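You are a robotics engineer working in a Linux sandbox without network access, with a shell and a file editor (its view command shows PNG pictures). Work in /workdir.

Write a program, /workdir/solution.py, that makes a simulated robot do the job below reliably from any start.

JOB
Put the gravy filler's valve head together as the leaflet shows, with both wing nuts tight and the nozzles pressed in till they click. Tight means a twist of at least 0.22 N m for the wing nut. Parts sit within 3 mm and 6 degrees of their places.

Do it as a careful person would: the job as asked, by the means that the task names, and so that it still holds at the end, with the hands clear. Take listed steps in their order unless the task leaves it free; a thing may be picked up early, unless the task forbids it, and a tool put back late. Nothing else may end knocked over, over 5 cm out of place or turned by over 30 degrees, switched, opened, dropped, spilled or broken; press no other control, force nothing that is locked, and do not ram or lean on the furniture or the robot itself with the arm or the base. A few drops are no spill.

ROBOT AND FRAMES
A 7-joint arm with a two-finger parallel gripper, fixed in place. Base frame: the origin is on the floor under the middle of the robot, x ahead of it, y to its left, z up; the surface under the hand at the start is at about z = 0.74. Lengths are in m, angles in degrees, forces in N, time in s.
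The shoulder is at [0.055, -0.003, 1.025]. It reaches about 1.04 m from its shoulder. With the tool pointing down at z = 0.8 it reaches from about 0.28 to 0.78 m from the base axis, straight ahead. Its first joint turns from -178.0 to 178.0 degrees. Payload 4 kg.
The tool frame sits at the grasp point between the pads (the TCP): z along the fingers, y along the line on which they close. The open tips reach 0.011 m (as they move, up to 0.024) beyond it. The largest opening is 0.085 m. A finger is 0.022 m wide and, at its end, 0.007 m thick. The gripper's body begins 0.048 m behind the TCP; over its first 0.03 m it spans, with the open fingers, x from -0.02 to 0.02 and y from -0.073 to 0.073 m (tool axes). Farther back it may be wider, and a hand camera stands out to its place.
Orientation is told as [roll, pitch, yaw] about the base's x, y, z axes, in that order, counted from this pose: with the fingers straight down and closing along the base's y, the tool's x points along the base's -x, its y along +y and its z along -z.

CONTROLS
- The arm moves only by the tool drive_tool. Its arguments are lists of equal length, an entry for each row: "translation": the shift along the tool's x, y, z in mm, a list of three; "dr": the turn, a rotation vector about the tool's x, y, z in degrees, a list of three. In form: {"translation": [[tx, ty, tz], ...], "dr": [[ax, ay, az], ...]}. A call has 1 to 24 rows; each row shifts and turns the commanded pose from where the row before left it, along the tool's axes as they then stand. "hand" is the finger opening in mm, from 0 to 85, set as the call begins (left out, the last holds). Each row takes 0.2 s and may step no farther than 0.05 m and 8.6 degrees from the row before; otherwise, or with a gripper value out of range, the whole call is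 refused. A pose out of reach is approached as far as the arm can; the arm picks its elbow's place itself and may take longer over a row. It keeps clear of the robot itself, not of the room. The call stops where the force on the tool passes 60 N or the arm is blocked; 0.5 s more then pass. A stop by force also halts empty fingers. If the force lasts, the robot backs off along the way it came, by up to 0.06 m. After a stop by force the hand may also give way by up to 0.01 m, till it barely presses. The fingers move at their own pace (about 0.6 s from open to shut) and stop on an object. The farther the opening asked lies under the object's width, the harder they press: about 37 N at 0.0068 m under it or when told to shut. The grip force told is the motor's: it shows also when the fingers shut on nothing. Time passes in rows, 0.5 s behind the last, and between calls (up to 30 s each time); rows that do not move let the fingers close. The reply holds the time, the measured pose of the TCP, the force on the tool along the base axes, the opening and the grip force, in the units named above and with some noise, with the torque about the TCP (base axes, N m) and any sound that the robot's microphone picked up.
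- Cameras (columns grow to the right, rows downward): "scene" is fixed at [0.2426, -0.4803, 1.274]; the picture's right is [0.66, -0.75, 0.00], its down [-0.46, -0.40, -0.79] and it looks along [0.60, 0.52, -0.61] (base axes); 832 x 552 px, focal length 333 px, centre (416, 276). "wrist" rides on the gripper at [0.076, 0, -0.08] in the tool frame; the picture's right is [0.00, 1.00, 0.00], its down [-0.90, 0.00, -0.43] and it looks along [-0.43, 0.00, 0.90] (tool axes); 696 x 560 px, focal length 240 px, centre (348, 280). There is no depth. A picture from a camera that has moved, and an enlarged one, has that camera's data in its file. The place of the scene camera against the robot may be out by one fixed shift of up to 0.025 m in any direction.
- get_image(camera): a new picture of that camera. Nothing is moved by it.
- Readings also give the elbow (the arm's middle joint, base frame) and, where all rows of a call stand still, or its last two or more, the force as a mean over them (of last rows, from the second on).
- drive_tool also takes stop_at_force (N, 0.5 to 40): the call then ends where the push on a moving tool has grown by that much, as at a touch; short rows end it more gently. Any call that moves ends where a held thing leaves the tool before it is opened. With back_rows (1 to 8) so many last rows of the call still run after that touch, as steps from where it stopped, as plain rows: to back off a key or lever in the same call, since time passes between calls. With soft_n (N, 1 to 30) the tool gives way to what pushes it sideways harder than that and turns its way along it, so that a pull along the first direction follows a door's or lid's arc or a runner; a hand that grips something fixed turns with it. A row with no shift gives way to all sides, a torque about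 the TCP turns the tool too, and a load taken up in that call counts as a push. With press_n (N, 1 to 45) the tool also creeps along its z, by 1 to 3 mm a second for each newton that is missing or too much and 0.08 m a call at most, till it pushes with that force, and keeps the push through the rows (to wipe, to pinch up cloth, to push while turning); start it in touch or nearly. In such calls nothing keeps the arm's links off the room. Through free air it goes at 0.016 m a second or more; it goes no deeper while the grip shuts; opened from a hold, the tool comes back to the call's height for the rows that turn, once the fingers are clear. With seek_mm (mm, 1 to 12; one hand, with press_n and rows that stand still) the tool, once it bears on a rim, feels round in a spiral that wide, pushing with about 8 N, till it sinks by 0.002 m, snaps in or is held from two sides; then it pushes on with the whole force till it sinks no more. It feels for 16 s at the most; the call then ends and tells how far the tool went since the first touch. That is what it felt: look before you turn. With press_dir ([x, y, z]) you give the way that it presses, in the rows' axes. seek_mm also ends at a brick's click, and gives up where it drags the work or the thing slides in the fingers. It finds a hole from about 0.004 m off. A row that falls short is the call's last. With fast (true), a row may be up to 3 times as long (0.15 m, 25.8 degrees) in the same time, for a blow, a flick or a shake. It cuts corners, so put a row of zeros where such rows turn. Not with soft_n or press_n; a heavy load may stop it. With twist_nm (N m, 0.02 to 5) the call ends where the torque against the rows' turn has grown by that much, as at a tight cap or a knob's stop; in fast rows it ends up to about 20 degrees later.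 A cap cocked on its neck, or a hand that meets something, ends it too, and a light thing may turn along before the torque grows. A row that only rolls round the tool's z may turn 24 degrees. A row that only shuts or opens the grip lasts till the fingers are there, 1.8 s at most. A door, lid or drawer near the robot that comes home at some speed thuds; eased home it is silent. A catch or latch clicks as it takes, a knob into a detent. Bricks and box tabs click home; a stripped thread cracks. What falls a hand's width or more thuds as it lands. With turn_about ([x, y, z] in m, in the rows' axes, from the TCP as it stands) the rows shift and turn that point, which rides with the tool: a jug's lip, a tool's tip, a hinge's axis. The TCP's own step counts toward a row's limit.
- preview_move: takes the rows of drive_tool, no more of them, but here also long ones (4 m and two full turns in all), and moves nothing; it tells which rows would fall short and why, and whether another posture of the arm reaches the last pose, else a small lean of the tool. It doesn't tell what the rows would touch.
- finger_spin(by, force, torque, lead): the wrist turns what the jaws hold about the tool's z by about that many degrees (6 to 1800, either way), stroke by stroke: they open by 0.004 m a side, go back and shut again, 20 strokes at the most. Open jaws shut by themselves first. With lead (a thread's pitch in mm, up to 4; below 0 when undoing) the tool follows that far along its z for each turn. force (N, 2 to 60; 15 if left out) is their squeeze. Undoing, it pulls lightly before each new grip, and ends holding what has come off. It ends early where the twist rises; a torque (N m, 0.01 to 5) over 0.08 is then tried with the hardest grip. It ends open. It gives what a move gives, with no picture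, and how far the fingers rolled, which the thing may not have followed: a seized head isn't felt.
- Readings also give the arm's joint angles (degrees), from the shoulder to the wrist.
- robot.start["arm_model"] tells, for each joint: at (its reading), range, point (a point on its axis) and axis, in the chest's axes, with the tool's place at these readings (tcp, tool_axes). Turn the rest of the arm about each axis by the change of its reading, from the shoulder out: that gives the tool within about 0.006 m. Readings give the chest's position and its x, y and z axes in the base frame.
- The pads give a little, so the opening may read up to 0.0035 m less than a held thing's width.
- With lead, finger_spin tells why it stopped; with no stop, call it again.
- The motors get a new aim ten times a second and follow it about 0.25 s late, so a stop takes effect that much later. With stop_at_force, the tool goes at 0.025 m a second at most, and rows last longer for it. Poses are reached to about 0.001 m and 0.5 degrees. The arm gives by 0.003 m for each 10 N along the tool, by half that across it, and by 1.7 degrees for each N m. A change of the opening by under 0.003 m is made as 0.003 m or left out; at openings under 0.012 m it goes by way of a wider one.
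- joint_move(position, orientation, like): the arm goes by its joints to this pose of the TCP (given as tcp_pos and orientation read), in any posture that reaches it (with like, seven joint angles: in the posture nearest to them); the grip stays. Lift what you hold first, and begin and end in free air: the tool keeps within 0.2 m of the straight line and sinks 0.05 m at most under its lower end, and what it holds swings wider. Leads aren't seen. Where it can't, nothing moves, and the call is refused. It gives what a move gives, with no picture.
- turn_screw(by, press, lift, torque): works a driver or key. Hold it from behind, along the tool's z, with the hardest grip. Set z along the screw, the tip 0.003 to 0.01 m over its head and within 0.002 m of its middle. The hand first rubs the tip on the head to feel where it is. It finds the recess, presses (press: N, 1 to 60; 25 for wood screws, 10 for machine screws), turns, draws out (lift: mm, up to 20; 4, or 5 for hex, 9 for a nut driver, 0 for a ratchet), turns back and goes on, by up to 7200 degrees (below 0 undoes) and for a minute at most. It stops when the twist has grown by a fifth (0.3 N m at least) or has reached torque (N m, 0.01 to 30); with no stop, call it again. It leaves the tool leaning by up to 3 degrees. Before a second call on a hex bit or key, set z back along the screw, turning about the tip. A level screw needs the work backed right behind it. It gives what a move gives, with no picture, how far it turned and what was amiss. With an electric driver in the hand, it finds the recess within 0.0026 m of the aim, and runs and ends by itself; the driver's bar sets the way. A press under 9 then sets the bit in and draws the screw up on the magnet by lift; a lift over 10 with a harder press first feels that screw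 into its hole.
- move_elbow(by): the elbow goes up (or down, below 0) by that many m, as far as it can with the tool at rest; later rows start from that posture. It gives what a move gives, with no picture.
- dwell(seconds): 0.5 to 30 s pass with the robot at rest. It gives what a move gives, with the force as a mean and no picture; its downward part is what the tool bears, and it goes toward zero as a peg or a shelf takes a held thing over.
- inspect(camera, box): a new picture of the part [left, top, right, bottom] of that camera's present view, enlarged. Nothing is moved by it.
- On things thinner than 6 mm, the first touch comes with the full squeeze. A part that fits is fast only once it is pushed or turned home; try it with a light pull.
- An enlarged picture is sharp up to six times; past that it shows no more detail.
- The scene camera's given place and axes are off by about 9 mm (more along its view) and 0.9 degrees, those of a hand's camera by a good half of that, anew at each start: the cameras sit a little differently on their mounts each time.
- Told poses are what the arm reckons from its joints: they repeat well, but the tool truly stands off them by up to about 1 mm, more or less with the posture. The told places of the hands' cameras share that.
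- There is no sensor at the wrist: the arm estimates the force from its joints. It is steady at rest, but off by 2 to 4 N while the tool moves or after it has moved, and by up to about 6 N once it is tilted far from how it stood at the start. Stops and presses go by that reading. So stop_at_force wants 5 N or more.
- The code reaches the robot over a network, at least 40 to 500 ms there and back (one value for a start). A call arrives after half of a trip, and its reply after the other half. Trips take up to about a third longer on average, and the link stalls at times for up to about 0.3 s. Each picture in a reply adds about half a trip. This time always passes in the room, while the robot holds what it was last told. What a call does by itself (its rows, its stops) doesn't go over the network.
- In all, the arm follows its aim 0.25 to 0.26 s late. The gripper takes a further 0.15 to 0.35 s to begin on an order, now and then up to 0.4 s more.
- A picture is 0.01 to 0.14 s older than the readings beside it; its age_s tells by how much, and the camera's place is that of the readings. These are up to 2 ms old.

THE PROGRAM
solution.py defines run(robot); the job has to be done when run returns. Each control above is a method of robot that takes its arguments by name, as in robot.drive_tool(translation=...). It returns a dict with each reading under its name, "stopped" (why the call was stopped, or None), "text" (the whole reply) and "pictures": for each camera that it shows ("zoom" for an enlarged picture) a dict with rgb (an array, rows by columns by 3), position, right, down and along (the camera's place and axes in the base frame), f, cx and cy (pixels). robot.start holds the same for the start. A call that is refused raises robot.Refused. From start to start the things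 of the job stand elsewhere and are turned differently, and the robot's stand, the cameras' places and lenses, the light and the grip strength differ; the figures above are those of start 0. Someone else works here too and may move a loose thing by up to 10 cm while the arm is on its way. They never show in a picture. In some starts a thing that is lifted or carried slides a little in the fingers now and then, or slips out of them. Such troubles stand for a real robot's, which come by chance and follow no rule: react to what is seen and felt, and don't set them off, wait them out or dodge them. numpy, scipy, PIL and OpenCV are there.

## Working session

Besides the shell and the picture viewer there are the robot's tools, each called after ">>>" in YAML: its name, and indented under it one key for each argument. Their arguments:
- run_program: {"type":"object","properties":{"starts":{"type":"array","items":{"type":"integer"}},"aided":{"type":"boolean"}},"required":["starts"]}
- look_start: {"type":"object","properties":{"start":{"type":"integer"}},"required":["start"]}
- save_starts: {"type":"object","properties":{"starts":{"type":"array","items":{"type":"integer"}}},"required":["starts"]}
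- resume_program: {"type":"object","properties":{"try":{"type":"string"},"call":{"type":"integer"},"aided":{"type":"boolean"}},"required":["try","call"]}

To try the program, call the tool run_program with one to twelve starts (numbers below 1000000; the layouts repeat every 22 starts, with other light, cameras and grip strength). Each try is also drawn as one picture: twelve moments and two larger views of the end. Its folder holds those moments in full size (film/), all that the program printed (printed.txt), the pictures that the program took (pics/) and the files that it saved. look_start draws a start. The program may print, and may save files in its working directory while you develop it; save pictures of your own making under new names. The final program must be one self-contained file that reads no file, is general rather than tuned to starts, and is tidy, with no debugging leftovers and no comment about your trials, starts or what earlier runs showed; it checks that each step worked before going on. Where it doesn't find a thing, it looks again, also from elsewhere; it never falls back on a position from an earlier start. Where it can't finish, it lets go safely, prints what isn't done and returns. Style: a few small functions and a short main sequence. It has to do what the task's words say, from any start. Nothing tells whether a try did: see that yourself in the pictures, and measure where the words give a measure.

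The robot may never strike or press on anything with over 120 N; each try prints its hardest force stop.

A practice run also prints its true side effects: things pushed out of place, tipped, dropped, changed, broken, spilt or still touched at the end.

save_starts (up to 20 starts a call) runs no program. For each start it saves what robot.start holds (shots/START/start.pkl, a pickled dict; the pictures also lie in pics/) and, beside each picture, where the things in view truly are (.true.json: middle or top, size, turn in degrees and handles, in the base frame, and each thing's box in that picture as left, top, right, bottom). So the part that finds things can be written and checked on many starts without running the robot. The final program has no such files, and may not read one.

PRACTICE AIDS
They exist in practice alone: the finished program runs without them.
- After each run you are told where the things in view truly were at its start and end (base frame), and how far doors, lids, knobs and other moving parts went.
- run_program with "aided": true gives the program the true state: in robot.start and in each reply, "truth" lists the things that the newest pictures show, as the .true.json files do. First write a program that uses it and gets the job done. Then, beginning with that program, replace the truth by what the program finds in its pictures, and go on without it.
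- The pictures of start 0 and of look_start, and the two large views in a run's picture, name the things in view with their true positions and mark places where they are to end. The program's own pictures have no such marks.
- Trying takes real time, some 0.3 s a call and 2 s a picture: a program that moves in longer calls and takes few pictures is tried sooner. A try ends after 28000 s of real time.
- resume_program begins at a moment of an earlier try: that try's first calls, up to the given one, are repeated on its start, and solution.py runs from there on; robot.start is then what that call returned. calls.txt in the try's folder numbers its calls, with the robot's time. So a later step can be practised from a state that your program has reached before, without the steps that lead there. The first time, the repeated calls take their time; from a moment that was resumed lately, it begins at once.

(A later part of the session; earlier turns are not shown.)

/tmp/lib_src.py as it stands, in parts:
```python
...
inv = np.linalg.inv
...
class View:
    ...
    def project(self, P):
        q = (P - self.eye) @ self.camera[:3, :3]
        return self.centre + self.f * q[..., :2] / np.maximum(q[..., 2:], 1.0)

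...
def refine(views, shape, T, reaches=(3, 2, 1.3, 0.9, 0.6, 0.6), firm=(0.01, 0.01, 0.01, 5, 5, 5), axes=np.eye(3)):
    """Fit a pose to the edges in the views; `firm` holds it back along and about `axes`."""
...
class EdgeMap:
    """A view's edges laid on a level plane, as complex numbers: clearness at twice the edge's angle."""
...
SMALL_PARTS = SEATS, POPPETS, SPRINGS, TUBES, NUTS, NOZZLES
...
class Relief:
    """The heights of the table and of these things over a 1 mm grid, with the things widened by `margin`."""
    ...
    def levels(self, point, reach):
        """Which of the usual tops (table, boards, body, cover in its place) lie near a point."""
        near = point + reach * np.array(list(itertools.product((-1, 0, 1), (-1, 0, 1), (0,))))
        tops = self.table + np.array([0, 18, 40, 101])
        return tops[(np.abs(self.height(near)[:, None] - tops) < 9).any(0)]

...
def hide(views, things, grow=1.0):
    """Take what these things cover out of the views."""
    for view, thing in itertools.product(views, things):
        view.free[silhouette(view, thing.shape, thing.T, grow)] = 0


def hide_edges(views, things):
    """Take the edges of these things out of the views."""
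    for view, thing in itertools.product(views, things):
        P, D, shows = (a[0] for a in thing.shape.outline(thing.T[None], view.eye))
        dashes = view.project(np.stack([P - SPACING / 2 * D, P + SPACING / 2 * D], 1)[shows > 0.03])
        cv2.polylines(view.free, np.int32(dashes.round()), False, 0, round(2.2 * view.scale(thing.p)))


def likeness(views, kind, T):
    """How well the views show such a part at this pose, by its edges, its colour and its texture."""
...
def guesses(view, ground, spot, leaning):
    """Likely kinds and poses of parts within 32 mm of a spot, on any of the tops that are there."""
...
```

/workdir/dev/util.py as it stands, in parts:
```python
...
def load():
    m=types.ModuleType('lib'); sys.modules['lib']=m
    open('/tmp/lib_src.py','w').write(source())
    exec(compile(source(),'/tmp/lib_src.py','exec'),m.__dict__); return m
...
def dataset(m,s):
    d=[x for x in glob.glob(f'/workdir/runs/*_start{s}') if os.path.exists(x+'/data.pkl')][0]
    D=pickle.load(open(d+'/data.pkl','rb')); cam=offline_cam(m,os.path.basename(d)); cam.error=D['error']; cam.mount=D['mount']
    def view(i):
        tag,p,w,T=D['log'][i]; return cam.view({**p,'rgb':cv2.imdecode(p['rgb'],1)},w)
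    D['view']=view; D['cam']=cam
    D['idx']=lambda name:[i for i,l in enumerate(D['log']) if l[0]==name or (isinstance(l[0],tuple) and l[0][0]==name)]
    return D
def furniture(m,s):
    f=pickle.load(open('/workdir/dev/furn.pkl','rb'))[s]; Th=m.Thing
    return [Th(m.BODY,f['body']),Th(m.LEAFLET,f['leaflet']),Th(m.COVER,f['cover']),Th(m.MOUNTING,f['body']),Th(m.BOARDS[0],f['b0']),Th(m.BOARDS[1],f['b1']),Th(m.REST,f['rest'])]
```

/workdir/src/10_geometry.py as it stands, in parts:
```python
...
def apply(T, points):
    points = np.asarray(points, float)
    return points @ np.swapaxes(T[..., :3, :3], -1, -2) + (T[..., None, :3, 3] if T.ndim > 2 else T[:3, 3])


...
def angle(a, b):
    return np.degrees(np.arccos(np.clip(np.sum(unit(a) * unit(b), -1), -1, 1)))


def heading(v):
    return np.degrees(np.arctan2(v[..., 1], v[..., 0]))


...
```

```bash
cd /workdir && cat src/50_arm.py src/52_hand.py src/60_bench.py
```

```text
# ---------------------------------------------------------------- the arm

SHOULDER = np.array([60.0, 0.0, 1025.0])
UPPER_ARM, FOREARM, WRIST = 420.8, 314.3, 309.5
TABLE, CARRY = 740.0, 930.0   # heights of the table, roughly, and of the tool on its way
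DOWN = np.diag([-1.0, 1.0, -1.0])
# The joints' working ranges: inside their limits, and away from the straight elbow and wrist.
JOINT_RANGE = np.array([(-165, 165), (-20, 110), (-1, 1), (10, 140), (-130, 130), (11, 111), (-160, 160)], float)


def posture(T):
    """Joint angles for tool poses, with the elbow straight up."""
    R = T[..., :3, :3]
    wrist = T[..., :3, 3] - WRIST * R[..., 2] - SHOULDER
    far = np.linalg.norm(wrist, axis=-1)
    bend, lift = (np.degrees(np.arccos(np.clip(c, -1, 1))) for c in (
        (far ** 2 - UPPER_ARM ** 2 - FOREARM ** 2) / (2 * UPPER_ARM * FOREARM),
        (far ** 2 + UPPER_ARM ** 2 - FOREARM ** 2) / (2 * UPPER_ARM * far)))
    swing, lean = heading(wrist), angle(wrist, Z) - lift
    M = np.swapaxes(turn(Z, swing) @ turn(Y, lean + bend), -1, -2) @ R
    return np.stack([swing, lean, 0 * far, bend, -heading(M[..., 2]), angle(M[..., 2], Z),
                     heading(M[..., 2, :])], -1)


def tool_pose(q):
    """The tool poses for joint angles with the elbow straight up."""
    upper = turn(Z, q[..., 0]) @ turn(Y, q[..., 1])
    fore = upper @ turn(Y, q[..., 3])
    R = fore @ turn(Z, -q[..., 4]) @ turn(Y, q[..., 5]) @ turn(Z, 180 - q[..., 6])
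    return pose(R, SHOULDER + UPPER_ARM * upper[..., 2] + FOREARM * fore[..., 2] + WRIST * R[..., 2])


def slack(T):
    """Degrees left to the nearest end of a joint's working range."""
    q = posture(T)
    return np.delete(np.minimum(q - JOINT_RANGE[:, 0], JOINT_RANGE[:, 1] - q), 2, axis=-1).min(-1)


def hand_pose(yaw, tilt, p=(0, 0, 0)):
    """The tool pointing down with its camera toward `yaw`, then tilted so that the camera rises."""
    return pose(turn(Z, np.add(yaw, 180)) @ turn(Y, tilt) @ DOWN, p)


class Arm:
    """The arm and gripper. `T` is the measured pose of the tool and `aim` the commanded one."""

    def __init__(self, robot):
        self.robot = robot
        self.note(robot.start)
        self.aim = self.T

    def note(self, reply):
        R = Rotation.from_euler("xyz", reply["orientation"], degrees=True).as_matrix() @ DOWN
        self.T, self.width, self.reply = pose(R, 1000 * np.array(reply["tcp_pos"])), 1000 * reply["width"], reply
        return reply["stopped"]

    def follow(self, way, **options):
        """Drive through these poses, a row for each; gives the reason for a stop, if there was one."""
        for first in range(0, len(way), 24):
            poses = np.array([self.aim, *way[first:first + 24]])
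            rows = inv(poses[:-1]) @ poses[1:]
            turns = Rotation.from_matrix(rows[:, :3, :3]).as_rotvec(degrees=True)
            self.aim = poses[-1]
            stop = self.note(self.robot.drive_tool(translation=rows[:, :3, 3].tolist(), dr=turns.tolist(), **options))
            if stop:
                passed = np.array([T for A, B in zip(poses, poses[1:]) for T in between(A, B, 0.2, 0.2)])
                self.aim = passed[apart(passed, self.T).argmin()]
            if apart(self.aim, self.T) > 5 or "press_n" in options:
                self.aim = self.T
            if stop:
                return stop

    def go(self, *poses, stride=45.0, **options):
        way = [self.aim]
        for T in poses:
            way += between(way[-1], T, stride)
        return self.follow(way[1:], **options)

    def grip(self, width):
        self.go(self.aim, hand=float(np.clip(width, 0, 85)))

    def jump(self, T):
        """Go by the joints into the usual posture for this pose."""
        angles = Rotation.from_matrix(T[:3, :3] @ DOWN).as_euler("xyz", degrees=True)
        self.note(self.robot.joint_move(position=(T[:3, 3] / 1000).tolist(), orientation=angles.tolist(),
                                        like=posture(T).tolist()))
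        self.aim = T

    def travel(self, T, **options):
        """Rise to the carrying height, cross along the joints' own way and come down to T."""
        A, B = aloft(self.aim), aloft(T)
        steps = 2 + int(np.abs(posture(A) - posture(B)).max() / 20)
        stop = self.go(*aloft(tool_pose(np.linspace(posture(A), posture(B), steps)[:-1])), B, **options)
        if not stop and apart(self.T, B) > 5:
            self.jump(B)
        self.aim = blend(self.aim, self.T, 0.2)
        return stop or (self.go(T) if gap(B, T) > 0.1 else None)


def aloft(T):
    return shifted(T, np.maximum(CARRY - T[..., 2, 3:], 0) * Z)


# ---------------------------------------------------------------- the hand and its camera

# Boxes in the tool's frame, as (x, y, z) ranges.
PALM = [((-19, 19), (-38, 38), (-100, -48)), ((-19, 19), (-72, 72), (-100, -58))]
FITTINGS = [((58, 86), (-13, 13), (-100, -77)), ((66, 96), (-13, 13), (-114, -88)), ((-53, 60), (-18, 18), (-120, -86)),
            ((-53, -30), (-18, 18), (-115, -75)), ((33, 78), (-46, 46), (-156, -132)),
            ((-40, 40), (-40, 40), (-130, -85)), ((-46, 46), (-46, 46), (-260, -130))]


def fingertip(width):
    """How far beyond the tool's origin the fingers end at this opening."""
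    return np.interp(width, [0, 20, 40, 60, 85], [24, 23.8, 22.3, 18.7, 11])


def fingers(width):
    """Boxes for the pads, their backs and the knuckles."""
    y, z = width / 2, fingertip(width)
    return [((-x, x), (side * (y + near), side * (y + far)), (z - back, z - front))
            for x, near, far, back, front in ((11, 0, 7.5, 38, 0), (9, 7.5, 13, 42, 5), (18, 0, 30, 65, 40))
            for side in (-1, 1)]


class Camera:
    """The wrist camera. `error` is its true pose in the frame of the told one."""

    def __init__(self, arm):
        self.arm, self.error = arm, np.eye(4)
        self.whole = View(arm.robot.start["pictures"]["wrist"])
        self.mount, self.count = inv(arm.T) @ self.whole.told, 1

    def over(self, point, distance, yaw, tilt, ray):
        """The tool pose that sees a point along `ray` (tool frame), from this distance."""
        T = hand_pose(yaw, tilt)
        return shifted(T, point - apply(T, self.mount[:3, 3] + distance * unit(ray)))

    def shoot(self, point, zoom):
        """An enlarged picture around a point, with the hand masked out."""
        self.whole.camera = self.arm.T @ self.mount @ self.error
        size = np.array(self.whole.rgb.shape[1::-1])
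        half = size / zoom / 2
        middle = np.clip(self.whole.project(point), half, size - half)
        reply = self.arm.robot.inspect(camera="wrist", box=np.r_[middle - half, middle + half].tolist())
        view = self.view(reply["pictures"]["zoom"], self.arm.width)
        self.count += 1
        self.mount = blend(self.mount, inv(self.arm.T) @ view.told, 1 / self.count)
        return view

    def view(self, picture, width):
        view = View(picture, self.error)
        view.tool = view.told @ inv(self.mount)
        for box in fingers(width + 1) + PALM:
            corners = view.project(apply(view.tool, list(itertools.product(*box))))
            cv2.fillConvexPoly(view.free, cv2.convexHull(np.int32(corners)), 0)
        return view

    def calibrate(self, fits, body):
        """Find the mount's error and the body's pose, from views paired with its pose in their own frames."""
        seen = [(view.told, apply(fit, P), P) for view, fit in fits
                for P in [BODY.points[view.sees(apply(view.camera @ fit, BODY.points))][::8]]]

        def unpack(x):
            return motion(np.r_[x[:3], np.radians(x[3:6])], np.zeros(3)), pose(turn(Z, x[6]), x[7:])

        def misses(x):
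            error, T = unpack(x)
            pairs = [(apply(inv(told @ error) @ T, P), Q) for told, Q, P in seen]
            return np.concatenate([600 * (A[:, :2] / A[:, 2:] - B[:, :2] / B[:, 2:]).ravel() for A, B in pairs]
                                  + [x[:6] / [8, 8, 8, 0.6, 0.6, 0.6]])

        first = np.r_[np.zeros(6), heading(body[:3, 0]), body[:3, 3]]
        self.error, body = unpack(least_squares(misses, first, loss="soft_l1").x)
        return body


# ---------------------------------------------------------------- finding the body

LEVEL = (0.01, 0.01, 0.01, 1e7, 1e7, 5)   # firmness of a fit that stays level
# For each picture of the body: the hand's yaw and tilt, the distance, and how far aside it is seen.
ROUND_TRIP = [(0, 15, 330, 0), (-10, 10, 320, -0.7), (-60, 35, 280, -0.3), (-130, -10, 290, 0.4),
              (0, -20, 230, 0), (130, -10, 290, -0.4), (60, 35, 280, 0.3), (10, 10, 320, 0.7)]


class Trouble(Exception):
    """The job can't go on."""


def overview(camera, azimuth):
    """The pose and the point for a wide picture of the bench in this direction."""
    point = polar(680, azimuth, TABLE)
    return camera.over(point, 520, azimuth, 22, Z - 0.05 * X), point


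def best_match(view, shape, poses, reach, cell):
    centre = poses[0, :3, 3]
    scores, found = EdgeMap(view, centre, reach + 1.5 * shape.radius, cell).search(shape, poses, reach)
    return scores.max(), found[scores.argmax()]


def find_body(camera):
    """A first pose for the valve body, from wide pictures to all sides if need be."""
    arm, ahead = camera.arm, heading(camera.arm.T[:3, 3])
    arm.jump(overview(camera, ahead)[0])
    for azimuth in np.clip(ahead + np.array([0, 45, -45, -90, 90]), -160, 160):
        T, point = overview(camera, azimuth)
        arm.travel(T, hand=85)
        view = camera.shoot(point, 1)
        score, T = max((best_match(view, BODY, spun(pose(p=polar(r, azimuth + aside, TABLE)), 3, 180), 120, 2.5)
                        for r in (500, 680) for aside in range(-54, 55, 18)), key=lambda match: match[0])
        if score > 0.42:
            return refine([view], BODY, T, (6, 4, 3, 2, 2), LEVEL)
    raise Trouble("the valve body is not to be seen")


def fit_body(view, guesses, *reaches):
    """The best fit of the body in one view, from these guesses: its agreement and its pose as the camera has it."""
    fits = [refine([view], BODY, T, reaches, (0.01, 0.01, 0.01, 1e3, 1e3, 5)) for T in guesses]
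    return max(((agreement(view, BODY, T), inv(view.camera) @ T) for T in fits), key=lambda fit: fit[0])


def calibrate(camera, body):
    """Picture the body from all round, to learn both its pose and the camera's; gives the pose."""
    views, fits, point = [], [], body[:3, 3] + 40 * Z
    for yaw, tilt, distance, aside in ROUND_TRIP:
        camera.arm.travel(camera.over(point, distance, heading(point) + yaw, tilt, Z - 0.2 * X + aside * Y))
        views.append(camera.shoot(point, distance / 125))
        guesses = [best_match(views[-1], BODY, raised(body, up)[None], 35, 1.5)[1] for up in range(-18, 19, 6)]
        fits.append(fit_body(views[-1], guesses, 4, 3, 2, 2, 1.3, 0.9, 0.6))
    for reach in (3, 1.5, 1):
        good = [(view, T) for view, (score, T) in zip(views, fits) if score > 0.45]
        if len(good) < 5:
            raise Trouble("the pictures of the valve body don't agree")
        body = camera.calibrate(good, body)
        for view in views:
            view.camera = view.told @ camera.error
        fits = [fit_body(view, [body], reach, reach, 0.9, 0.6) for view in views]
    return body if body[:3, 1] @ body[:3, 3] > 0 else body @ pose(turn(Z, 180))


def picture(camera, point, height, detail, aside=0.0):
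    """A picture of a point from as nearly above as the arm gets, with `detail` pixels to the mm."""
    radius, azimuth = np.hypot(*point[:2]), heading(point)
    eye = polar(np.clip(radius, 450, 830 - height / 3), azimuth, TABLE + height) + aside * polar(1, azimuth + 90)
    T = hand_pose(azimuth, np.clip((radius - 480) / 14, 0, 30))
    camera.arm.travel(aloft(shifted(T, eye - apply(T, camera.mount[:3, 3]))), hand=85)
    return camera.shoot(point, detail / camera.whole.f * np.linalg.norm(eye - point))
```

```bash
cd /workdir && cat dev/util.py dev/t_scan.py dev/scanall.sh dev/mkfurn.py dev/rec.py; cat solution.py
```

```text
import glob,pickle,sys,types,time
import numpy as np, cv2
sys.path.insert(0,'/workdir/dev')
from mont import mont
np.set_printoptions(precision=2,suppress=True,linewidth=200)
def source(): return ''.join(open(f).read() for f in sorted(glob.glob('/workdir/src/*.py')))
def load():
    m=types.ModuleType('lib'); sys.modules['lib']=m
    open('/tmp/lib_src.py','w').write(source())
    exec(compile(source(),'/tmp/lib_src.py','exec'),m.__dict__); return m
def draw(view,items,zoom=1,crop=None,gamma=1):
    im=cv2.resize(view.rgb,None,fx=zoom,fy=zoom,interpolation=cv2.INTER_CUBIC)
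    if gamma!=1: im=(255*(im/255)**gamma).astype(np.uint8)
    for it in items:
        shape,T=it[:2]; col=it[2] if len(it)>2 else (255,0,255)
        P,D,w=(a[0] for a in shape.outline(T[None],view.eye))
        for p,ww in zip((view.project(P)+0.5)*zoom-0.5,w):
            if ww>0.1 and abs(p).max()<9000: cv2.circle(im,(int(p[0]*16),int(p[1]*16)),12,col,-1,cv2.LINE_AA,4)
        if len(it)>3:
            p=view.project(T[:3,3])*zoom
            if abs(p).max()<9000: cv2.putText(im,it[3],(int(p[0])+12,int(p[1])-12),0,0.45,col,1,cv2.LINE_AA)
    if crop is not None:
        c=view.project(crop[0])*zoom; h=int(crop[1]*view.scale(crop[0])*zoom)
        im=cv2.getRectSubPix(im,(2*h,2*h),(float(c[0]),float(c[1])))
        if len(crop)>2: im=cv2.resize(im,(crop[2],crop[2]),interpolation=cv2.INTER_AREA)
    return im
import json
def runpics(d,pat='zoom'):
    out=[]
    for f in sorted(glob.glob(f'/workdir/runs/{d}/pics/*{pat}.png')):
        p=json.load(open(f[:-4]+'.json')); p['rgb']=cv2.imread(f)[...,::-1].copy(); out.append(p)
    return out
class FakeCam:
    pass
def offline_cam(m,d):
    c=object.__new__(m.Camera); c.error=np.eye(4)
    s=int(d.split('start')[1]); st=pickle.load(open(f'/workdir/shots/{s}/start.pkl','rb'))
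    a=m.Arm(types.SimpleNamespace(start=st)); c.__init__(a); return c
import os
def dataset(m,s):
    d=[x for x in glob.glob(f'/workdir/runs/*_start{s}') if os.path.exists(x+'/data.pkl')][0]
    D=pickle.load(open(d+'/data.pkl','rb')); cam=offline_cam(m,os.path.basename(d)); cam.error=D['error']; cam.mount=D['mount']
    def view(i):
        tag,p,w,T=D['log'][i]; return cam.view({**p,'rgb':cv2.imdecode(p['rgb'],1)},w)
    D['view']=view; D['cam']=cam
    D['idx']=lambda name:[i for i,l in enumerate(D['log']) if l[0]==name or (isinstance(l[0],tuple) and l[0][0]==name)]
    return D
def furniture(m,s):
    f=pickle.load(open('/workdir/dev/furn.pkl','rb'))[s]; Th=m.Thing
    return [Th(m.BODY,f['body']),Th(m.LEAFLET,f['leaflet']),Th(m.COVER,f['cover']),Th(m.MOUNTING,f['body']),Th(m.BOARDS[0],f['b0']),Th(m.BOARDS[1],f['b1']),Th(m.REST,f['rest'])]
import sys; sys.path.insert(0,'/workdir/dev')
from util import *
m=load(); globals().update({k:v for k,v in m.__dict__.items() if not k.startswith('__')})
ims=[]
for s in map(int,sys.argv[2:]):
    D=dataset(m,s); F=furniture(m,s); body=F[0].T; ground=Relief(body[2,3],F); t=time.time()
    found=[]; VV=[]
    for i in D['idx']('survey'):
        v=D['view'](i); hide([v],F[:3]); hide_edges([v],F[3:]); c=D['log'][i][0][1]
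        spots=c+np.array([(u,w,0) for u in (-63,0,63) for w in (-54,0,54)])@body[:3,:3].T
        for p in scan([v],ground,spots): p.view=v; found.append(p)
        v.slopes={}; VV.append((c,v))
    out=[]
    for p in sorted(found,key=lambda p:-p.score):
        if all(np.linalg.norm(p.p-o.p)>14 for o in out): out.append(p)
    line=f'{s} {time.time()-t:.0f}s'
    for k in SMALL_PARTS:
        tr=[1000*np.array(x['centre']) for x in D['truth'] if x['name']==k.name]; row=[]; L=[p for p in out if p.kind is k]
        for j,p in enumerate(L[:4]):
            d=min(np.linalg.norm(p.p-c) for c in tr); ok=d<8 or (k is NOZZLES and p.score>0.45)
            row.append(f"{p.score*100:.0f}"+('' if ok else '*'))
            if (not ok and p.score>0.33) or (ok and p.score<0.4): ims.append(draw(p.view,[(p.shape,p.T,(255,0,255) if not ok else (0,255,0),f'{s} {k.name[:4]} {p.score:.2f}')],1.3,(p.p,40,200)))
        for c in tr:
            if not any(np.linalg.norm(p.p-c)<8 for p in L):
                row.append('MISS'); v=min(VV,key=lambda x:np.linalg.norm(x[0]-c))[1]; im=draw(v,[],1.3,(c,40,200)); cv2.putText(im,f'{s} miss',(5,190),0,0.5,(255,0,0)); ims.append(im)
        line+=' | '+k.name[:3]+' '+' '.join(row)
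    print(line,flush=True)
if ims: mont(ims[:54],sys.argv[1],9,1)
cd /workdir; rm -f pics/m1.png pics/m2.png
python3 dev/$1 pics/m1.png 0 1 2 3 4 5 6 7 8 9 10 > /tmp/a.txt & python3 dev/$1 pics/m2.png 11 12 13 14 15 16 17 18 19 20 21 > /tmp/b.txt; wait; cat /tmp/a.txt /tmp/b.txt; python3 -c "
from PIL import Image
import os
L=[Image.open(f) for f in ('pics/m1.png','pics/m2.png') if os.path.exists(f)]
c=Image.new('RGB',(max(a.width for a in L),sum(a.height for a in L))); y=0
for a in L: c.paste(a,(0,y)); y+=a.height
c.save('pics/m1.png')"
import sys; sys.path.insert(0,'/workdir/dev')
from util import *
m=load(); globals().update({k:v for k,v in m.__dict__.items() if not k.startswith('__')})
def best_fit(views,shape,poses,reach,cell,firm=LEVEL):
    scores,found=EdgeMap(views[0],poses[0,:3,3],reach+1.5*shape.radius,cell).search(shape,poses,reach)
    fits=[refine(views[:1],shape,T,(2*cell,cell,cell),firm) for T in found[np.argsort(-scores)[:6]]]
    T=max(fits,key=lambda T:agreement(views[0],shape,T))
    return scores.max(),refine(views,shape,T,(2,1.3,0.9),firm)
F={}
for s in range(22):
    D=dataset(m,s); body=D['body']
    if body[:3,1]@body[:3,3]<0: body=body@pose(turn(Z,180))
    v=D['view'](D['idx']('over')[0]); V=[D['view'](i) for i in D['idx']('survey')]
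    hide(V+[v],[Thing(BODY,body)]); FL=(0.01,0.01,1e3,1e7,1e7,5)
    def find(v,shape,T,span,reach,cell=2.5,firm=FL):
        return best_fit([v]+V,shape,body@spun(pose(turn(Z,-span)@T[:3,:3],T[:3,3]),1.5,2*span+1),reach,cell,firm)
    f=dict(body=body)
    f['leaflet']=find(v,LEAFLET,pose(turn(X,60),(0,260,5)),25,130)[1]
    f['cover']=find(v,COVER,pose(p=(0,140,18)),40,100,2.5,(0.01,0.01,0.01,5,5,5))[1]
    f['b0']=find(v,BOARDS[0],pose(p=(-300,60,0)),30,90)[1]; f['b1']=find(v,BOARDS[1],pose(p=(300,60,0)),30,90)[1]
    w=[D['view'](i) for i in D['idx']('close') if D['log'][i][0][1]=='head cover'][0]; hide([w],[Thing(BODY,body),Thing(COVER,f['cover'])],2); V=[]; w.log-=w.log.mean(2,keepdims=True)
    a,T=find(w,REST,pose(p=(0,130,0)),30,50,1.5); f['rest']=T if a>0.15 else raised(f['cover'],-18)
    F[s]=f; print(s,round(float(a),2),(inv(f['cover'])@T)[:2,3],end='; ')
pickle.dump(F,open('dev/furn.pkl','wb'))
import time,pickle,sys
import numpy as np
class Rec:
    "robot proxy: logs every call to trace.txt"
    def __init__(s,r): s._r=r; s.start=r.start; s.Refused=r.Refused; s.f=open('trace.txt','w'); s.n=0; s.t0=time.time()
    def __getattr__(s,k):
        fn=getattr(s._r,k)
        def call(**kw):
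            s.n+=1; r=fn(**kw)
            a={x:(len(y) if x=='translation' else np.round(y,2).tolist() if not isinstance(y,str) else y) for x,y in kw.items() if x!='dr'}
            if 'tcp_pos' in r:
                extra=[l for l in r['text'].split('\n') if l.split(':')[0] not in ('time_s','tcp_pos','orientation','contact_force','wrist_torque','width','gripper_force','joint angles','elbow','chest position','chest axes','mean force',"joints allow a turn about the tool's z of",'') and len(l)<300]
                s.f.write(f"{s.n} w{time.time()-s.t0:.0f} t{r['time_s']:.0f} {k} {a} p{np.round(1000*np.array(r['tcp_pos']),1).tolist()} o{r['orientation']} F{r['contact_force']} M{r['wrist_torque']} w{r['width']*1000:.1f} g{r['gripper_force']} q{np.round(r['joint angles']).astype(int).tolist()} {' | '.join(extra)}\n")
            else: s.f.write(f"{s.n} w{time.time()-s.t0:.0f} {k} {a} {r.get('text','')[:200] if k=='preview_move' else ''}\n")
            s.f.flush(); return r
        return call
import sys; sys.path.insert(0,'/workdir/dev')
from util import source
from rec import Rec
import pickle
exec(source())
def run(robot):
    arm=Arm(Rec(robot)); cam=Camera(arm); log=[]; tag=['find']; errs=[]; truth={}
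    def addtruth(r):
        for t in r.get('truth') or []: truth[(t['name'],tuple(np.round(t['centre'],3)))]=t
    addtruth(robot.start)
    ov=cam.view
    def view(p,w):
        log.append((tag[0],{**p,'rgb':cv2.imencode('.png',np.asarray(p['rgb']))[1]},w,arm.T)); return ov(p,w)
    cam.view=view
    oi=arm.robot.inspect
    def insp(**k):
        r=oi(**k); addtruth(r); errs.append(np.r_[arm.T[:3,3]-arm.aim[:3,3],apart(arm.T,arm.aim),arm.reply['joint angles'][2]]); return r
    arm.robot.inspect=insp
    body=find_body(cam); tag[0]='cal'; body=calibrate(cam,body); az=heading(body[:3,3])
    tag[0]='over'; T,p=overview(cam,az); arm.travel(T); cam.shoot(p,1)
    for i,u in enumerate(range(-475,476,190)):
        for v in (-190,-30,130,290)[::1 if i%2 else -1]:
            p=apply(body,[u,v,15]); tag[0]=('survey',p); picture(cam,p,380,2.0)
    parts=[t for t in truth.values() if t['name'] in('valve seat','poppet','spring','sight tube','wing nut','nozzle','head cover')]
    for t in sorted(parts,key=lambda t:heading(np.array(t['centre']))):
        p=1000*np.array(t['centre']); tag[0]=('close',t['name'],p)
        for s in (-65,65): picture(cam,p,290,3.0 if t['name']!='head cover' else 2.0,s)
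    pickle.dump(dict(log=log,truth=list(truth.values()),error=cam.error,mount=cam.mount,body=body),open('data.pkl','wb'))
    E=np.array(errs); print('err',E[:,3].max().round(1),'j3',abs(E[:,4]).max(),'body',body[:3,3].round(1),heading(body[:3,0]).round(2),len(parts))
```

View /workdir/pics/m1.png

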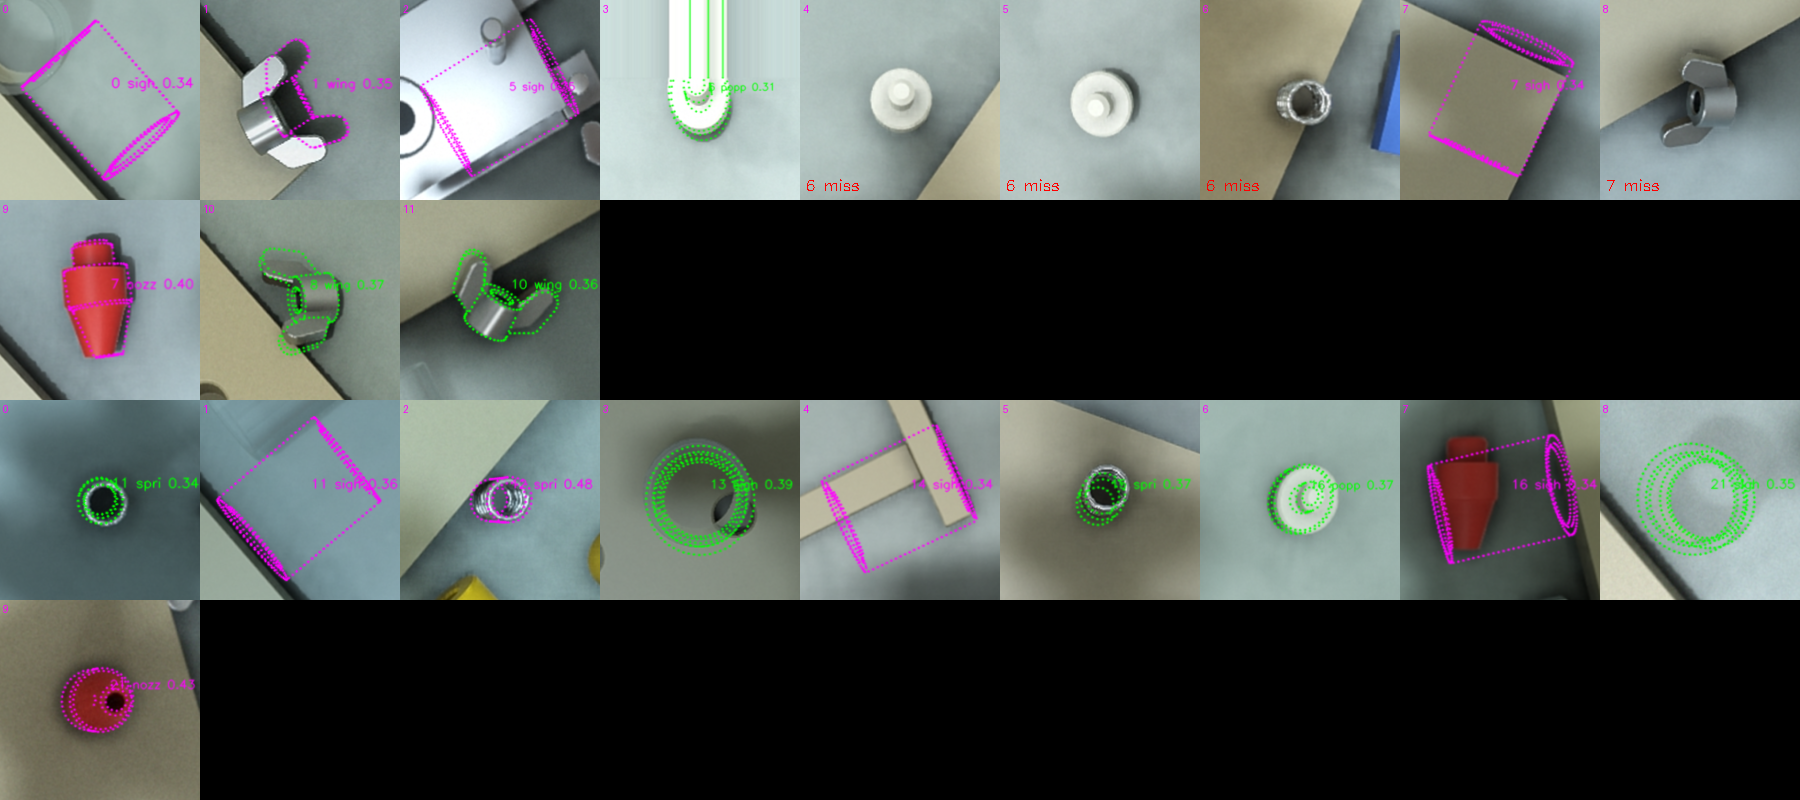

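View /workdir/start0/pics/000_scene.png

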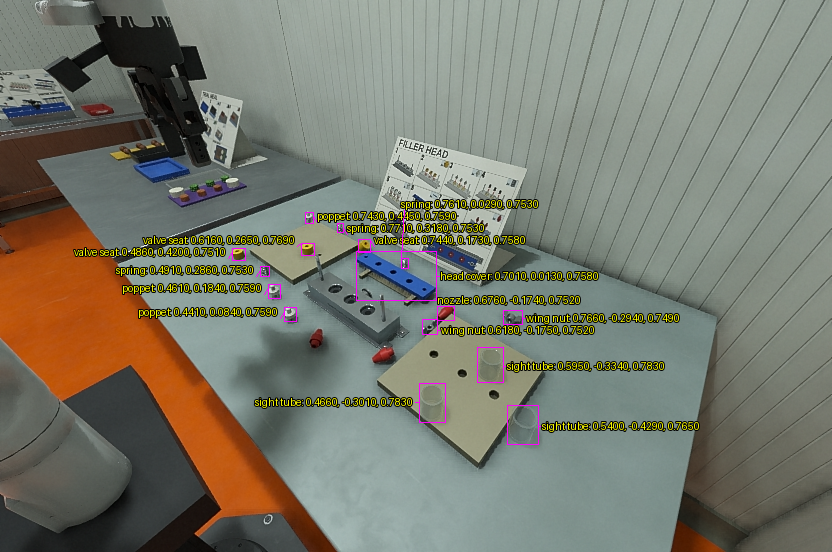

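```bash
cd /workdir && cat /tmp/a.txt /tmp/b.txt; cat dev/mech0.py; cat dev/t_design.py; cat dev/mont.py
```

```text
0 26s | val 68 60 53 | pop 67 64 58 | spr 57 56 53 29* | sig 99 89 67 34* | win 61 57 28* 25* | noz 72 59 46
1 23s | val 75 69 67 | pop 62 56 55 23* | spr 62 55 47 21* | sig 73 72 31* 30* | win 55 54 35* 26* | noz 68 67 60 27*
2 21s | val 72 59 55 | pop 61 45 45 24* | spr 75 64 55 25* | sig 71 68 54 28* | win 73 45 27* 22* | noz 66 60 57
3 23s | val 79 78 78 | pop 69 61 42 23* | spr 70 64 64 | sig 91 79 55 32* | win 69 58 28* 27* | noz 78 75 74
4 21s | val 76 69 51 | pop 64 62 51 | spr 65 59 41 | sig 51 45 44 31* | win 64 43 27* 25* | noz 71 71 69 23*
5 24s | val 66 49 46 | pop 62 58 53 24* | spr 75 71 57 | sig 70 68 58 35* | win 71 55 26* 25* | noz 70 60 60
6 22s | val 74 70 56 | pop 31 25* 25* MISS MISS | spr 61 58 30* 21* MISS | sig 80 63 51 28* | win 67 63 25* 24* | noz 73 71 67 25*
7 23s | val 71 70 57 | pop 71 64 52 32* | spr 68 66 61 | sig 84 59 59 34* | win 57 33* 30* 27* MISS | noz 69 67 40* 24*
8 16s | val 64 58 52 | pop 58 57 55 | spr 59 54 52 | sig 66 58 48 31* | win 59 37 25* 23* | noz 75 70 62
9 19s | val 76 72 66 | pop 71 68 57 25* | spr 71 64 54 | sig 75 61 60 26* | win 63 56 24* 24* | noz 84 80 78
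10 18s | val 62 52 47 | pop 63 59 53 23* | spr 75 64 58 | sig 55 48 45 27* | win 55 36 28* 24* | noz 71 68 66
11 26s | val 72 71 61 | pop 60 55 45 25* | spr 68 63 34 | sig 92 80 79 36* | win 65 55 24* 22* | noz 67 64 58
12 23s | val 75 66 58 | pop 66 60 54 21* | spr 72 63 48* 45 | sig 65 54 50 32* | win 63 59 23* 21* | noz 71 69 59
13 26s | val 78 77 72 | pop 70 61 57 24* | spr 72 72 65 | sig 85 73 39 27* | win 64 49 27* 25* | noz 77 71 67
14 27s | val 77 73 52 | pop 69 62 60 22* | spr 73 64 50 | sig 76 68 66 34* | win 64 58 24* 24* | noz 70 67 63
15 25s | val 75 75 74 | pop 60 59 53 21* | spr 71 55 37 25* | sig 97 90 73 26* | win 66 65 30* 28* | noz 78 75 59
16 27s | val 67 63 48 | pop 64 55 37 23* | spr 71 64 59 | sig 85 82 62 34* | win 61 55 25* 25* | noz 65 64 63
17 19s | val 77 70 41 22* | pop 67 61 57 24* | spr 70 63 53 29* | sig 86 71 50 28* | win 69 67 25* 21* | noz 72 63 63
18 19s | val 77 75 64 | pop 68 66 59 26* | spr 67 60 55 | sig 87 76 43 32* | win 63 57 29* 24* | noz 72 68 65
19 16s | val 77 76 73 | pop 64 62 58 26* | spr 62 59 46 | sig 50 42 42 29* | win 47 40 23* 22* | noz 69 63 60
20 21s | val 67 63 57 | pop 69 61 56 26* | spr 67 63 61 20* | sig 73 72 72 32* | win 55 52 28* 27* | noz 74 65 48
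21 17s | val 58 46 42 28* | pop 57 50 42 | spr 60 52 41 27* | sig 69 44 35 32* | win 66 45 23* 23* | noz 65 60 43*
import sys; sys.path.insert(0,'/workdir/dev')
from util import source
from rec import Rec
exec(source())
JOINT_RANGE[6]=(-165,165)
def tool(p,yaw,tilt=0): return pose(turn(Z,yaw+180)@turn(Y,tilt)@DOWN,p)
def travel(a,T,z=925):
    A=raised(a.T,max(0,z-a.T[2,3])); B=raised(T,max(0,z-T[2,3]))
    qa,qb=posture(A),posture(B); W=tool_pose(np.linspace(qa,qb,8)[1:])
    a.through(A,*W,T); a.settle(T)
def tipz(w): return np.interp(w,[0,20,40,60,85],[24,23.8,22.3,18.7,11])
def pick(a,p,w,tip_h,yaw,tilt=0):
    T=tool(p,yaw,tilt); T=shifted(T,(np.array([p[0],p[1],740+tip_h])-T[:3,2]*tipz(w))-T[:3,3])
    a.grip(w+14); travel(a,raised(T,40)); a.through(T); a.settle(T); a.grip(w-9); print('w',w,a.width)
    G=inv(a.T); a.through(raised(a.T,40)); return G
def snap(a):
    a.robot.inspect(camera='wrist',box=[228,230,468,423])
def put(a,T,w,drop=25,extra=2,force=6):
    travel(a,raised(T,drop)); snap(a)
    st=a.through(raised(T,-extra),stride=1.5,stop_at_force=force); print('  put',st,(a.T[:3,3]-T[:3,3]).round(1),a.reply['contact_force'])
    snap(a); a.grip(w+10); a.through(raised(a.T,60))
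def run(robot):
    a=Arm(Rec(robot)); a.jump(tool((500,0,1000),0))
    B=pose(turn(Z,90),(550,0,740))
    def at(x,h): return apply(B,(x,0,h))
    def job(p,w,tip_h,x,h,yaw=None,drop=25):
        p=np.array(p,float); yaw=heading(p) if yaw is None else yaw
        G=pick(a,p,w,tip_h,yaw)@pose(turn(Z,yaw),p)
        put(a,pose(turn(Z,90),at(x,h))@inv(G),w,drop)
    job((616,265,769),30,30,56,41); job((486,420,751),30,12,-56,41)
    job((461,184,759),24,15,56,57); job((441,84,759),24,15,-56,57)
    job((491,286,753),17.2,10,56,75)
    job((466,-301,782.5),40,45,56,64.5,drop=55); job((595,-334,782.5),40,45,-56,64.5,drop=55)
    p=np.array((701,13,758.)); G=pick(a,p,48,13,89)@pose(turn(Z,89),p)
    put(a,pose(turn(Z,90),at(0,95))@inv(G),48,35)
    p=np.array((618,-175,752.5)); G=pick(a,p,42,12,85)@pose(turn(Z,85),p)
    T=pose(turn(Z,90),at(-106,113.4+12.5))@inv(G); travel(a,raised(T,15)); snap(a)
    print(a.through(raised(T,-8),stride=1,stop_at_force=5),(a.T[:3,3]-T[:3,3]).round(1)); snap(a)
import sys; sys.path.insert(0,'/workdir/dev')
from util import *
m=load(); globals().update({k:v for k,v in m.__dict__.items() if not k.startswith('__')})
cam=offline_cam(m,'start1'); rng=np.random.default_rng(0)
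def sim(design,n=25):
    body=pose(turn(Z,90),(550,50,740)); point=body[:3,3]+40*Z; out=[]
    Ts=[cam.over(point,d,heading(point)+y,t,Z+rx*X+ry*Y) for y,t,d,rx,ry in design]
    print('slack',[int(slack(T)) for T in Ts],'z',[int(T[2,3]-740) for T in Ts])
    for k in range(n):
        E=motion(np.r_[rng.normal(0,[3,3,7]),np.radians(rng.normal(0,0.3,3))],np.zeros(3)); V=[];F=[]
        for T,(y,t,d,rx,ry) in zip(Ts,design):
            C=T@cam.mount; Ct=T@motion(np.r_[rng.normal(0,0.35,3),np.radians(rng.normal(0,0.05,3))],np.zeros(3))@cam.mount@E
            q=apply(inv(C),point); f=240*d/115
            v=View(dict(right=C[:3,0],down=C[:3,1],along=C[:3,2],position=C[:3,3]/1000,f=f,cx=348-f*q[0]/q[2],cy=280-f*q[1]/q[2],rgb=np.zeros((560,696,3))))
            V.append(v); F.append(motion(np.r_[rng.normal(0,[.05,.05,.3]),np.radians(rng.normal(0,[.1,.1,.03]))],q)@inv(Ct)@body)
        b=cam.calibrate(V,F,body)
        tcp=apply(cam.mount@cam.error@inv(E)@inv(cam.mount),(0,0,20))-(0,0,20)
        out.append(np.r_[b[:3,3]-body[:3,3],heading(b[:3,0])-90,tcp])
    print(np.sqrt(np.mean(np.square(out),0)))
sim([(y,t,d,-0.2,0) for y,t,d in ROUND_TRIP])
sim([(0,15,330,-.2,0),(-10,10,320,-.2,-.7),(-60,30,270,-.2,-.3),(-130,-5,280,-.2,.4),(0,-20,230,-.2,0),(130,-5,280,-.2,-.4),(60,30,270,-.2,.3),(10,10,320,-.2,.7)])
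sim([(0,15,330,-.2,0),(-50,35,300,-.3,-.6),(-130,-10,300,-.2,.6),(0,-25,230,-.2,0),(130,-10,300,-.2,-.6),(50,35,300,-.3,.6)])
sim([(0,15,330,-.2,0),(-30,30,330,-.3,.7),(-90,30,260,-.6,0),(-130,-15,300,0,-.6),(0,-25,230,-.4,0),(130,-15,300,0,.6),(90,30,260,-.6,0),(30,30,330,-.3,-.7)])
sim([(0,15,330,-.2,0),(-20,30,330,-.4,.7),(-70,40,240,-.6,0),(-130,-25,280,0,-.5),(0,-30,220,-.2,0),(130,-25,280,0,.5),(70,40,240,-.6,0),(20,30,330,-.4,-.7)])
import sys,glob
from PIL import Image, ImageDraw
def mont(fs,out,cols=3,scale=1.0):
    ims=[Image.open(f).convert('RGB') if isinstance(f,str) else Image.fromarray(f) for f in fs]
    w=int(max(i.width for i in ims)*scale);h=int(max(i.height for i in ims)*scale)
    rows=(len(ims)+cols-1)//cols
    W=Image.new('RGB',(w*cols,h*rows))
    for i,(m,f) in enumerate(zip(ims,fs)):
        m=m.resize((int(m.width*scale),int(m.height*scale)),Image.LANCZOS)
        ImageDraw.Draw(m).text((3,3),f.split('/')[-1] if isinstance(f,str) else str(i),fill=(255,0,255))
        W.paste(m,((i%cols)*w,(i//cols)*h))
    W.save(out)
if __name__=='__main__':
    mont(sys.argv[3:],'/workdir/pics/m1.png',int(sys.argv[1]),float(sys.argv[2]))
```

```bash
cd /workdir && cat > dev/t_miss.py <<'EOF'
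import sys; sys.path.insert(0,'/workdir/dev')
from util import *
m=load(); globals().update({k:v for k,v in m.__dict__.items() if not k.startswith('__')})
for s,name in ((6,'poppet'),(6,'spring'),(16,'poppet'),(11,'spring'),(15,'spring'),(1,'sight tube'),(7,'wing nut')):
    D=dataset(m,s); F=furniture(m,s); body=F[0].T; ground=Relief(body[2,3],F); k=[k for k in SMALL_PARTS if k.name==name][0]
    for x in D['truth']:
        if x['name']!=name: continue
        c=1000*np.array(x['centre']); i=min(D['idx']('survey'),key=lambda i:np.linalg.norm(D['log'][i][0][1]-c))
        v=D['view'](i); hide([v],F[:3]); hide_edges([v],F[3:]); cc=D['log'][i][0][1]
        spots=cc+np.array([(u,w,0) for u in (-63,0,63) for w in (-54,0,54)])@body[:3,:3].T
        spot=min(spots,key=lambda p:np.linalg.norm(p-c))
        e=EdgeMap(v,np.r_[spot[:2],ground.table+20],80,1.25)
        print(s,name,c,'off',(c-spot)[:2],'busy',np.sum(np.abs(e.field[32:-32,32:-32])>0.3),ground.levels(spot,38),'px',v.project(c))
        for kind,T in guesses(v,ground,spot,False):
            if kind is k:
                T2=refine([v],k.shape,T,firm=(0.01,0.01,30,300,300,5)); print('    ',(T[:3,3]-c),round(angle(T[:3,2],Z)),(T2[:3,3]-c),round(angle(T2[:3,2],Z)),round(likeness([v],k,T2),2))
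EOF
OMP_NUM_THREADS=1 python3 dev/t_miss.py
```

```text
6 poppet [420. 357. 759.] off [6.54 9.89] busy 418 [740.38] px [298.91  13.94]
     [-2.78 -1.11  0.38] 0 [-2.42 -1.89  0.38] 0 0.31
6 poppet [636. 437. 759.] off [10.58 25.78] busy 724 [740.38 758.38] px [359.05 400.59]
     [-0.55  0.55  0.38] 0 [-0.14 -0.58  0.38] 0 0.56
6 poppet [397. 153. 759.] off [-16.55  -4.11] busy 545 [740.38] px [242.71 167.7 ]
     [-0.99 -0.9   0.38] 0 [-1.16 -1.21  0.38] 0 0.53
6 spring [711. 254. 771.] off [-22.49 -30.28] busy 687 [740.38 758.38] px [434.19 239.04]
     [-0.57 -1.28 -0.22] 0 [ 0.07 -1.2  -0.22] 1 0.58
6 spring [671. 198. 771.] off [ -8.52 -23.25] busy 715 [740.38 758.38] px [508.43 366.32]
     [40.08 54.81 -0.22] 0 [40.08 54.76 -0.22] 2 0.59
6 spring [720. 466. 753.] off [-13.39  -8.28] busy 439 [740.38] px [410.35 222.17]
     [-0.65 -1.93 -0.22] 0 [ 0.3  -1.61 -0.22] 1 0.61
16 poppet [423. 258. 759.] off [ 9.52 10.07] busy 694 [740.65] px [261.41  50.85]
     [ 0.51 -0.04  0.65] 0 [-0.29 -0.05  0.65] 0 0.55
16 poppet [489. 183. 759.] off [23.54 -1.91] busy 766 [740.65] px [330.53 347.06]
     [-0.98  0.66  0.65] 0 [-1.08  0.16  0.65] 0 0.64
16 poppet [425. 339. 759.] off [11.5  27.07] busy 624 [740.65] px [512.11 233.91]
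     [-0.22  0.51  0.65] 0 [-0.16 -0.14  0.65] 0 0.58
11 spring [717. 344. 771.] off [-16.88   9.4 ] busy 761 [740.17 758.17] px [362.74 191.55]
     [ 1.09 -0.9  -0.43] 0 [ 0.39 -0.21 -0.43] 1 0.68
11 spring [486. 487. 753.] off [20.27 25.73] busy 422 [740.17] px [353.22 380.14]
     [ 0.14 -0.21 -0.43] 0 [ 0.28 -0.52 -0.43] 1 0.8
11 spring [670. 324. 771.] off [ -9.88 -10.53] busy 752 [740.17 758.17] px [357.84 303.  ]
     [ 0.17 -0.4  -0.43] 0 [ 0.38 -0.57 -0.43] 1 0.63
15 spring [753.  47. 753.] off [19.05  2.54] busy 601 [740.37 758.37] px [353.91 121.11]
     [ 0.1   0.01 -0.23] 0 [-0.11 -0.4  -0.23] 1 0.71
15 spring [716. 218. 771.] off [-18.14 -16.46] busy 760 [740.37 758.37] px [408.79 216.02]
     [-0.07 -0.54 -0.23] 0 [ 0.34 -0.35 -0.23] 1 0.62
15 spring [484. 230. 753.] off [17.86 -4.73] busy 523 [740.37] px [326.67 356.33]
     [ 1.29 -0.38 -0.23] 0 [ 0.18 -0.27 -0.23] 0 0.55
1 sight tube [634. -50. 760.] off [7.81 8.15] busy 624 [739.56 757.56] px [456.45 374.42]
     [ 0.94 -0.65 -0.45] 90 [ 0.82 -0.73 -0.45] 89 0.72
1 sight tube [ 661. -158.  783.] off [-19.07  27.2 ] busy 494 [739.56 757.56] px [302.95 336.2 ]
     [  0.55   1.2  -18.94] 0 [  0.35   1.97 -18.94] 2 0.39
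     [-0.88  2.13 -0.94] 0 [ 0.25  0.61 -0.94] 2 0.59
1 sight tube [ 620. -228.  783.] off [-6.01 20.15] busy 702 [757.56] px [469.01 379.86]
     [ 0.15  0.97 -0.94] 0 [ 0.63 -0.47 -0.94] 0 0.73
7 wing nut [ 505. -284.  753.] off [-15.59  -0.01] busy 888 [740.3 758.3] px [361.76 308.19]
     [-7.38 11.49 -0.2 ] 0 [-7.02 11.94 -0.2 ] 1 0.2
     [0.32 1.28 0.74] 68 [-0.25  0.94  0.74] 68 0.32
     [-2.42  0.01 -3.26] 90 [-2.44 -0.35 -3.26] 90 0.31
     [ 1.07  1.22 18.74] 68 [ 1.17  1.32 18.74] 68 0.27
7 wing nut [ 738. -176.  752.] off [  3.76 -19.61] busy 948 [740.3 758.3] px [504.55 137.  ]
     [1.34 1.74 0.8 ] 0 [1.11 1.82 0.8 ] 0 0.57
```

```bash
cd /workdir && cat > /tmp/t.py <<'EOF'
import sys; sys.path.insert(0,'/workdir/dev')
from util import *
m=load()
import collections
for s in range(22):
    D=dataset(m,s); body=furniture(m,s)[0].T
    c=collections.Counter(t['name'] for t in D['truth'])
    print(s,body[:2,3].round(),round(m.heading(body[:3,0])),[(t['name'],m.apply(m.inv(body),1000*np.array(t['centre'])).round().tolist()) for t in D['truth'] if t['name'] not in ('valve seat','poppet','spring','sight tube','wing nut','nozzle','head cover')])
print(D['truth'][0]); print([t for t in D['truth'] if t['name']=='wing nut'])
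EOF
python3 /tmp/t.py; cat dev/t_top.py; ls runs/016_start11; cat runs/009_start0/printed.txt | head -40
```

```text
0 [550.   0.] -90 []
1 [550. 100.] -90 []
2 [550. 101.] -90 []
3 [550.  -0.] -90 []
4 [550.  50.] -90 []
5 [ 550. -201.] -90 []
6 [550.  -1.] -90 []
7 [550.   1.] -90 []
8 [ 549. -100.] -90 []
9 [601. -50.] -90 []
10 [549.   0.] -90 []
11 [550.  49.] -90 []
12 [ 200. -550.] -180 []
13 [551.  50.] -90 []
14 [550.  50.] -90 []
15 [550. -50.] -90 []
16 [ 549. -100.] -90 []
17 [550. 100.] -90 []
18 [ 550. -101.] -90 []
19 [550. 100.] -90 []
20 [550.   1.] -90 []
21 [550.  50.] -90 []
{'name': 'valve seat', 'centre': [0.776, 0.352, 0.751], 'size': [0.03, 0.03, 0.022], 'yaw': 161.0, 'tilt': 0, 'foot_top_z': [0.74, 0.762]}
[{'name': 'wing nut', 'centre': [0.656, -0.385, 0.749], 'size': [0.042, 0.019, 0.025], 'yaw': -122.0, 'tilt': 90, 'foot_top_z': [0.74, 0.759]}, {'name': 'wing nut', 'centre': [0.484, -0.098, 0.752], 'size': [0.042, 0.019, 0.025], 'yaw': 85.0, 'tilt': 0, 'foot_top_z': [0.74, 0.765]}]
import sys; sys.path.insert(0,'/workdir/dev')
from util import *
m=load(); globals().update({k:v for k,v in m.__dict__.items() if not k.startswith('__')})
def top(v,c,half,z,res=3):
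    s=np.arange(-half,half,1/res); P=np.array([c[0],c[1],z])-s[:,None,None]*X-s[:,None]*Y
    im=sample(v.rgb,v.project(P)).copy()
    for g in range(-half+half%20,half,20):
        k=int((g+half)*res); cv2.line(im,(k,0),(k,8),(255,0,255)); cv2.line(im,(0,k),(8,k),(255,0,255))
        cv2.putText(im,str(int(c[1]-g)),(k-10,20),0,0.33,(255,0,255)); cv2.putText(im,str(int(c[0]-g)),(10,k+3),0,0.33,(255,0,255))
    return im
def best(D,p):
    V=[D['view'](i) for i in D['idx']('survey')]
    return min(V,key=lambda v:np.linalg.norm(v.project(np.array(p,float))-[348,280]))
if __name__=='__main__':
    D=dataset(m,14); ims=[]
    ims.append(top(best(D,(690,50,752)),(700,50),150,752))
    ims.append(top(best(D,(620,330,758)),(620,340),150,758))
    ims.append(top(best(D,(600,-250,758)),(600,-260),150,758))
    ims.append(top(D['view'](D['idx']('cal')[0]),(550,50),150,744))
    mont(ims,'pics/m1.png',2,1)
calls.txt
data.pkl
film
film.png
pics
printed.txt
solution.py
trace.txt
w 30 29.9
  put None [ 0.  -0.7 -0.1] [3.0, 1.6, 4.3]
w 30 29.5
  put None [ 0.3 -0.4  0. ] [0.3, 0.3, 3.8]
w 24 24.1
  put None [ 0.8 -0.2  0.3] [0.9, 1.4, 3.7]
w 24 24.1
  put stopped in row 18: the force on the tool changed by as much as was asked; the commanded pose now lies on the row's line, as far along as the tool got [ 1.  -0.3  0.1] [1.0, 0.2, 1.6]
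w 17.2 17.6
  put None [ 0.3 -0.  -0.2] [-0.3, 0.4, 6.3]
w 40 40.0
  put None [ 0.5 -0.  -0.1] [0.8, 0.7, 5.0]
w 40 40.0
  put None [1.  0.6 0.1] [-0.1, 0.6, 6.6]
w 48 47.9
  put None [0.8 0.  0.3] [0.4, -0.7, 5.2]
w 42 42.5
stopped in row 23: the force on the tool changed by as much as was asked; the commanded pose now lies on the row's line, as far along as the tool got [ 0.3 -0.2 -4.8]
```

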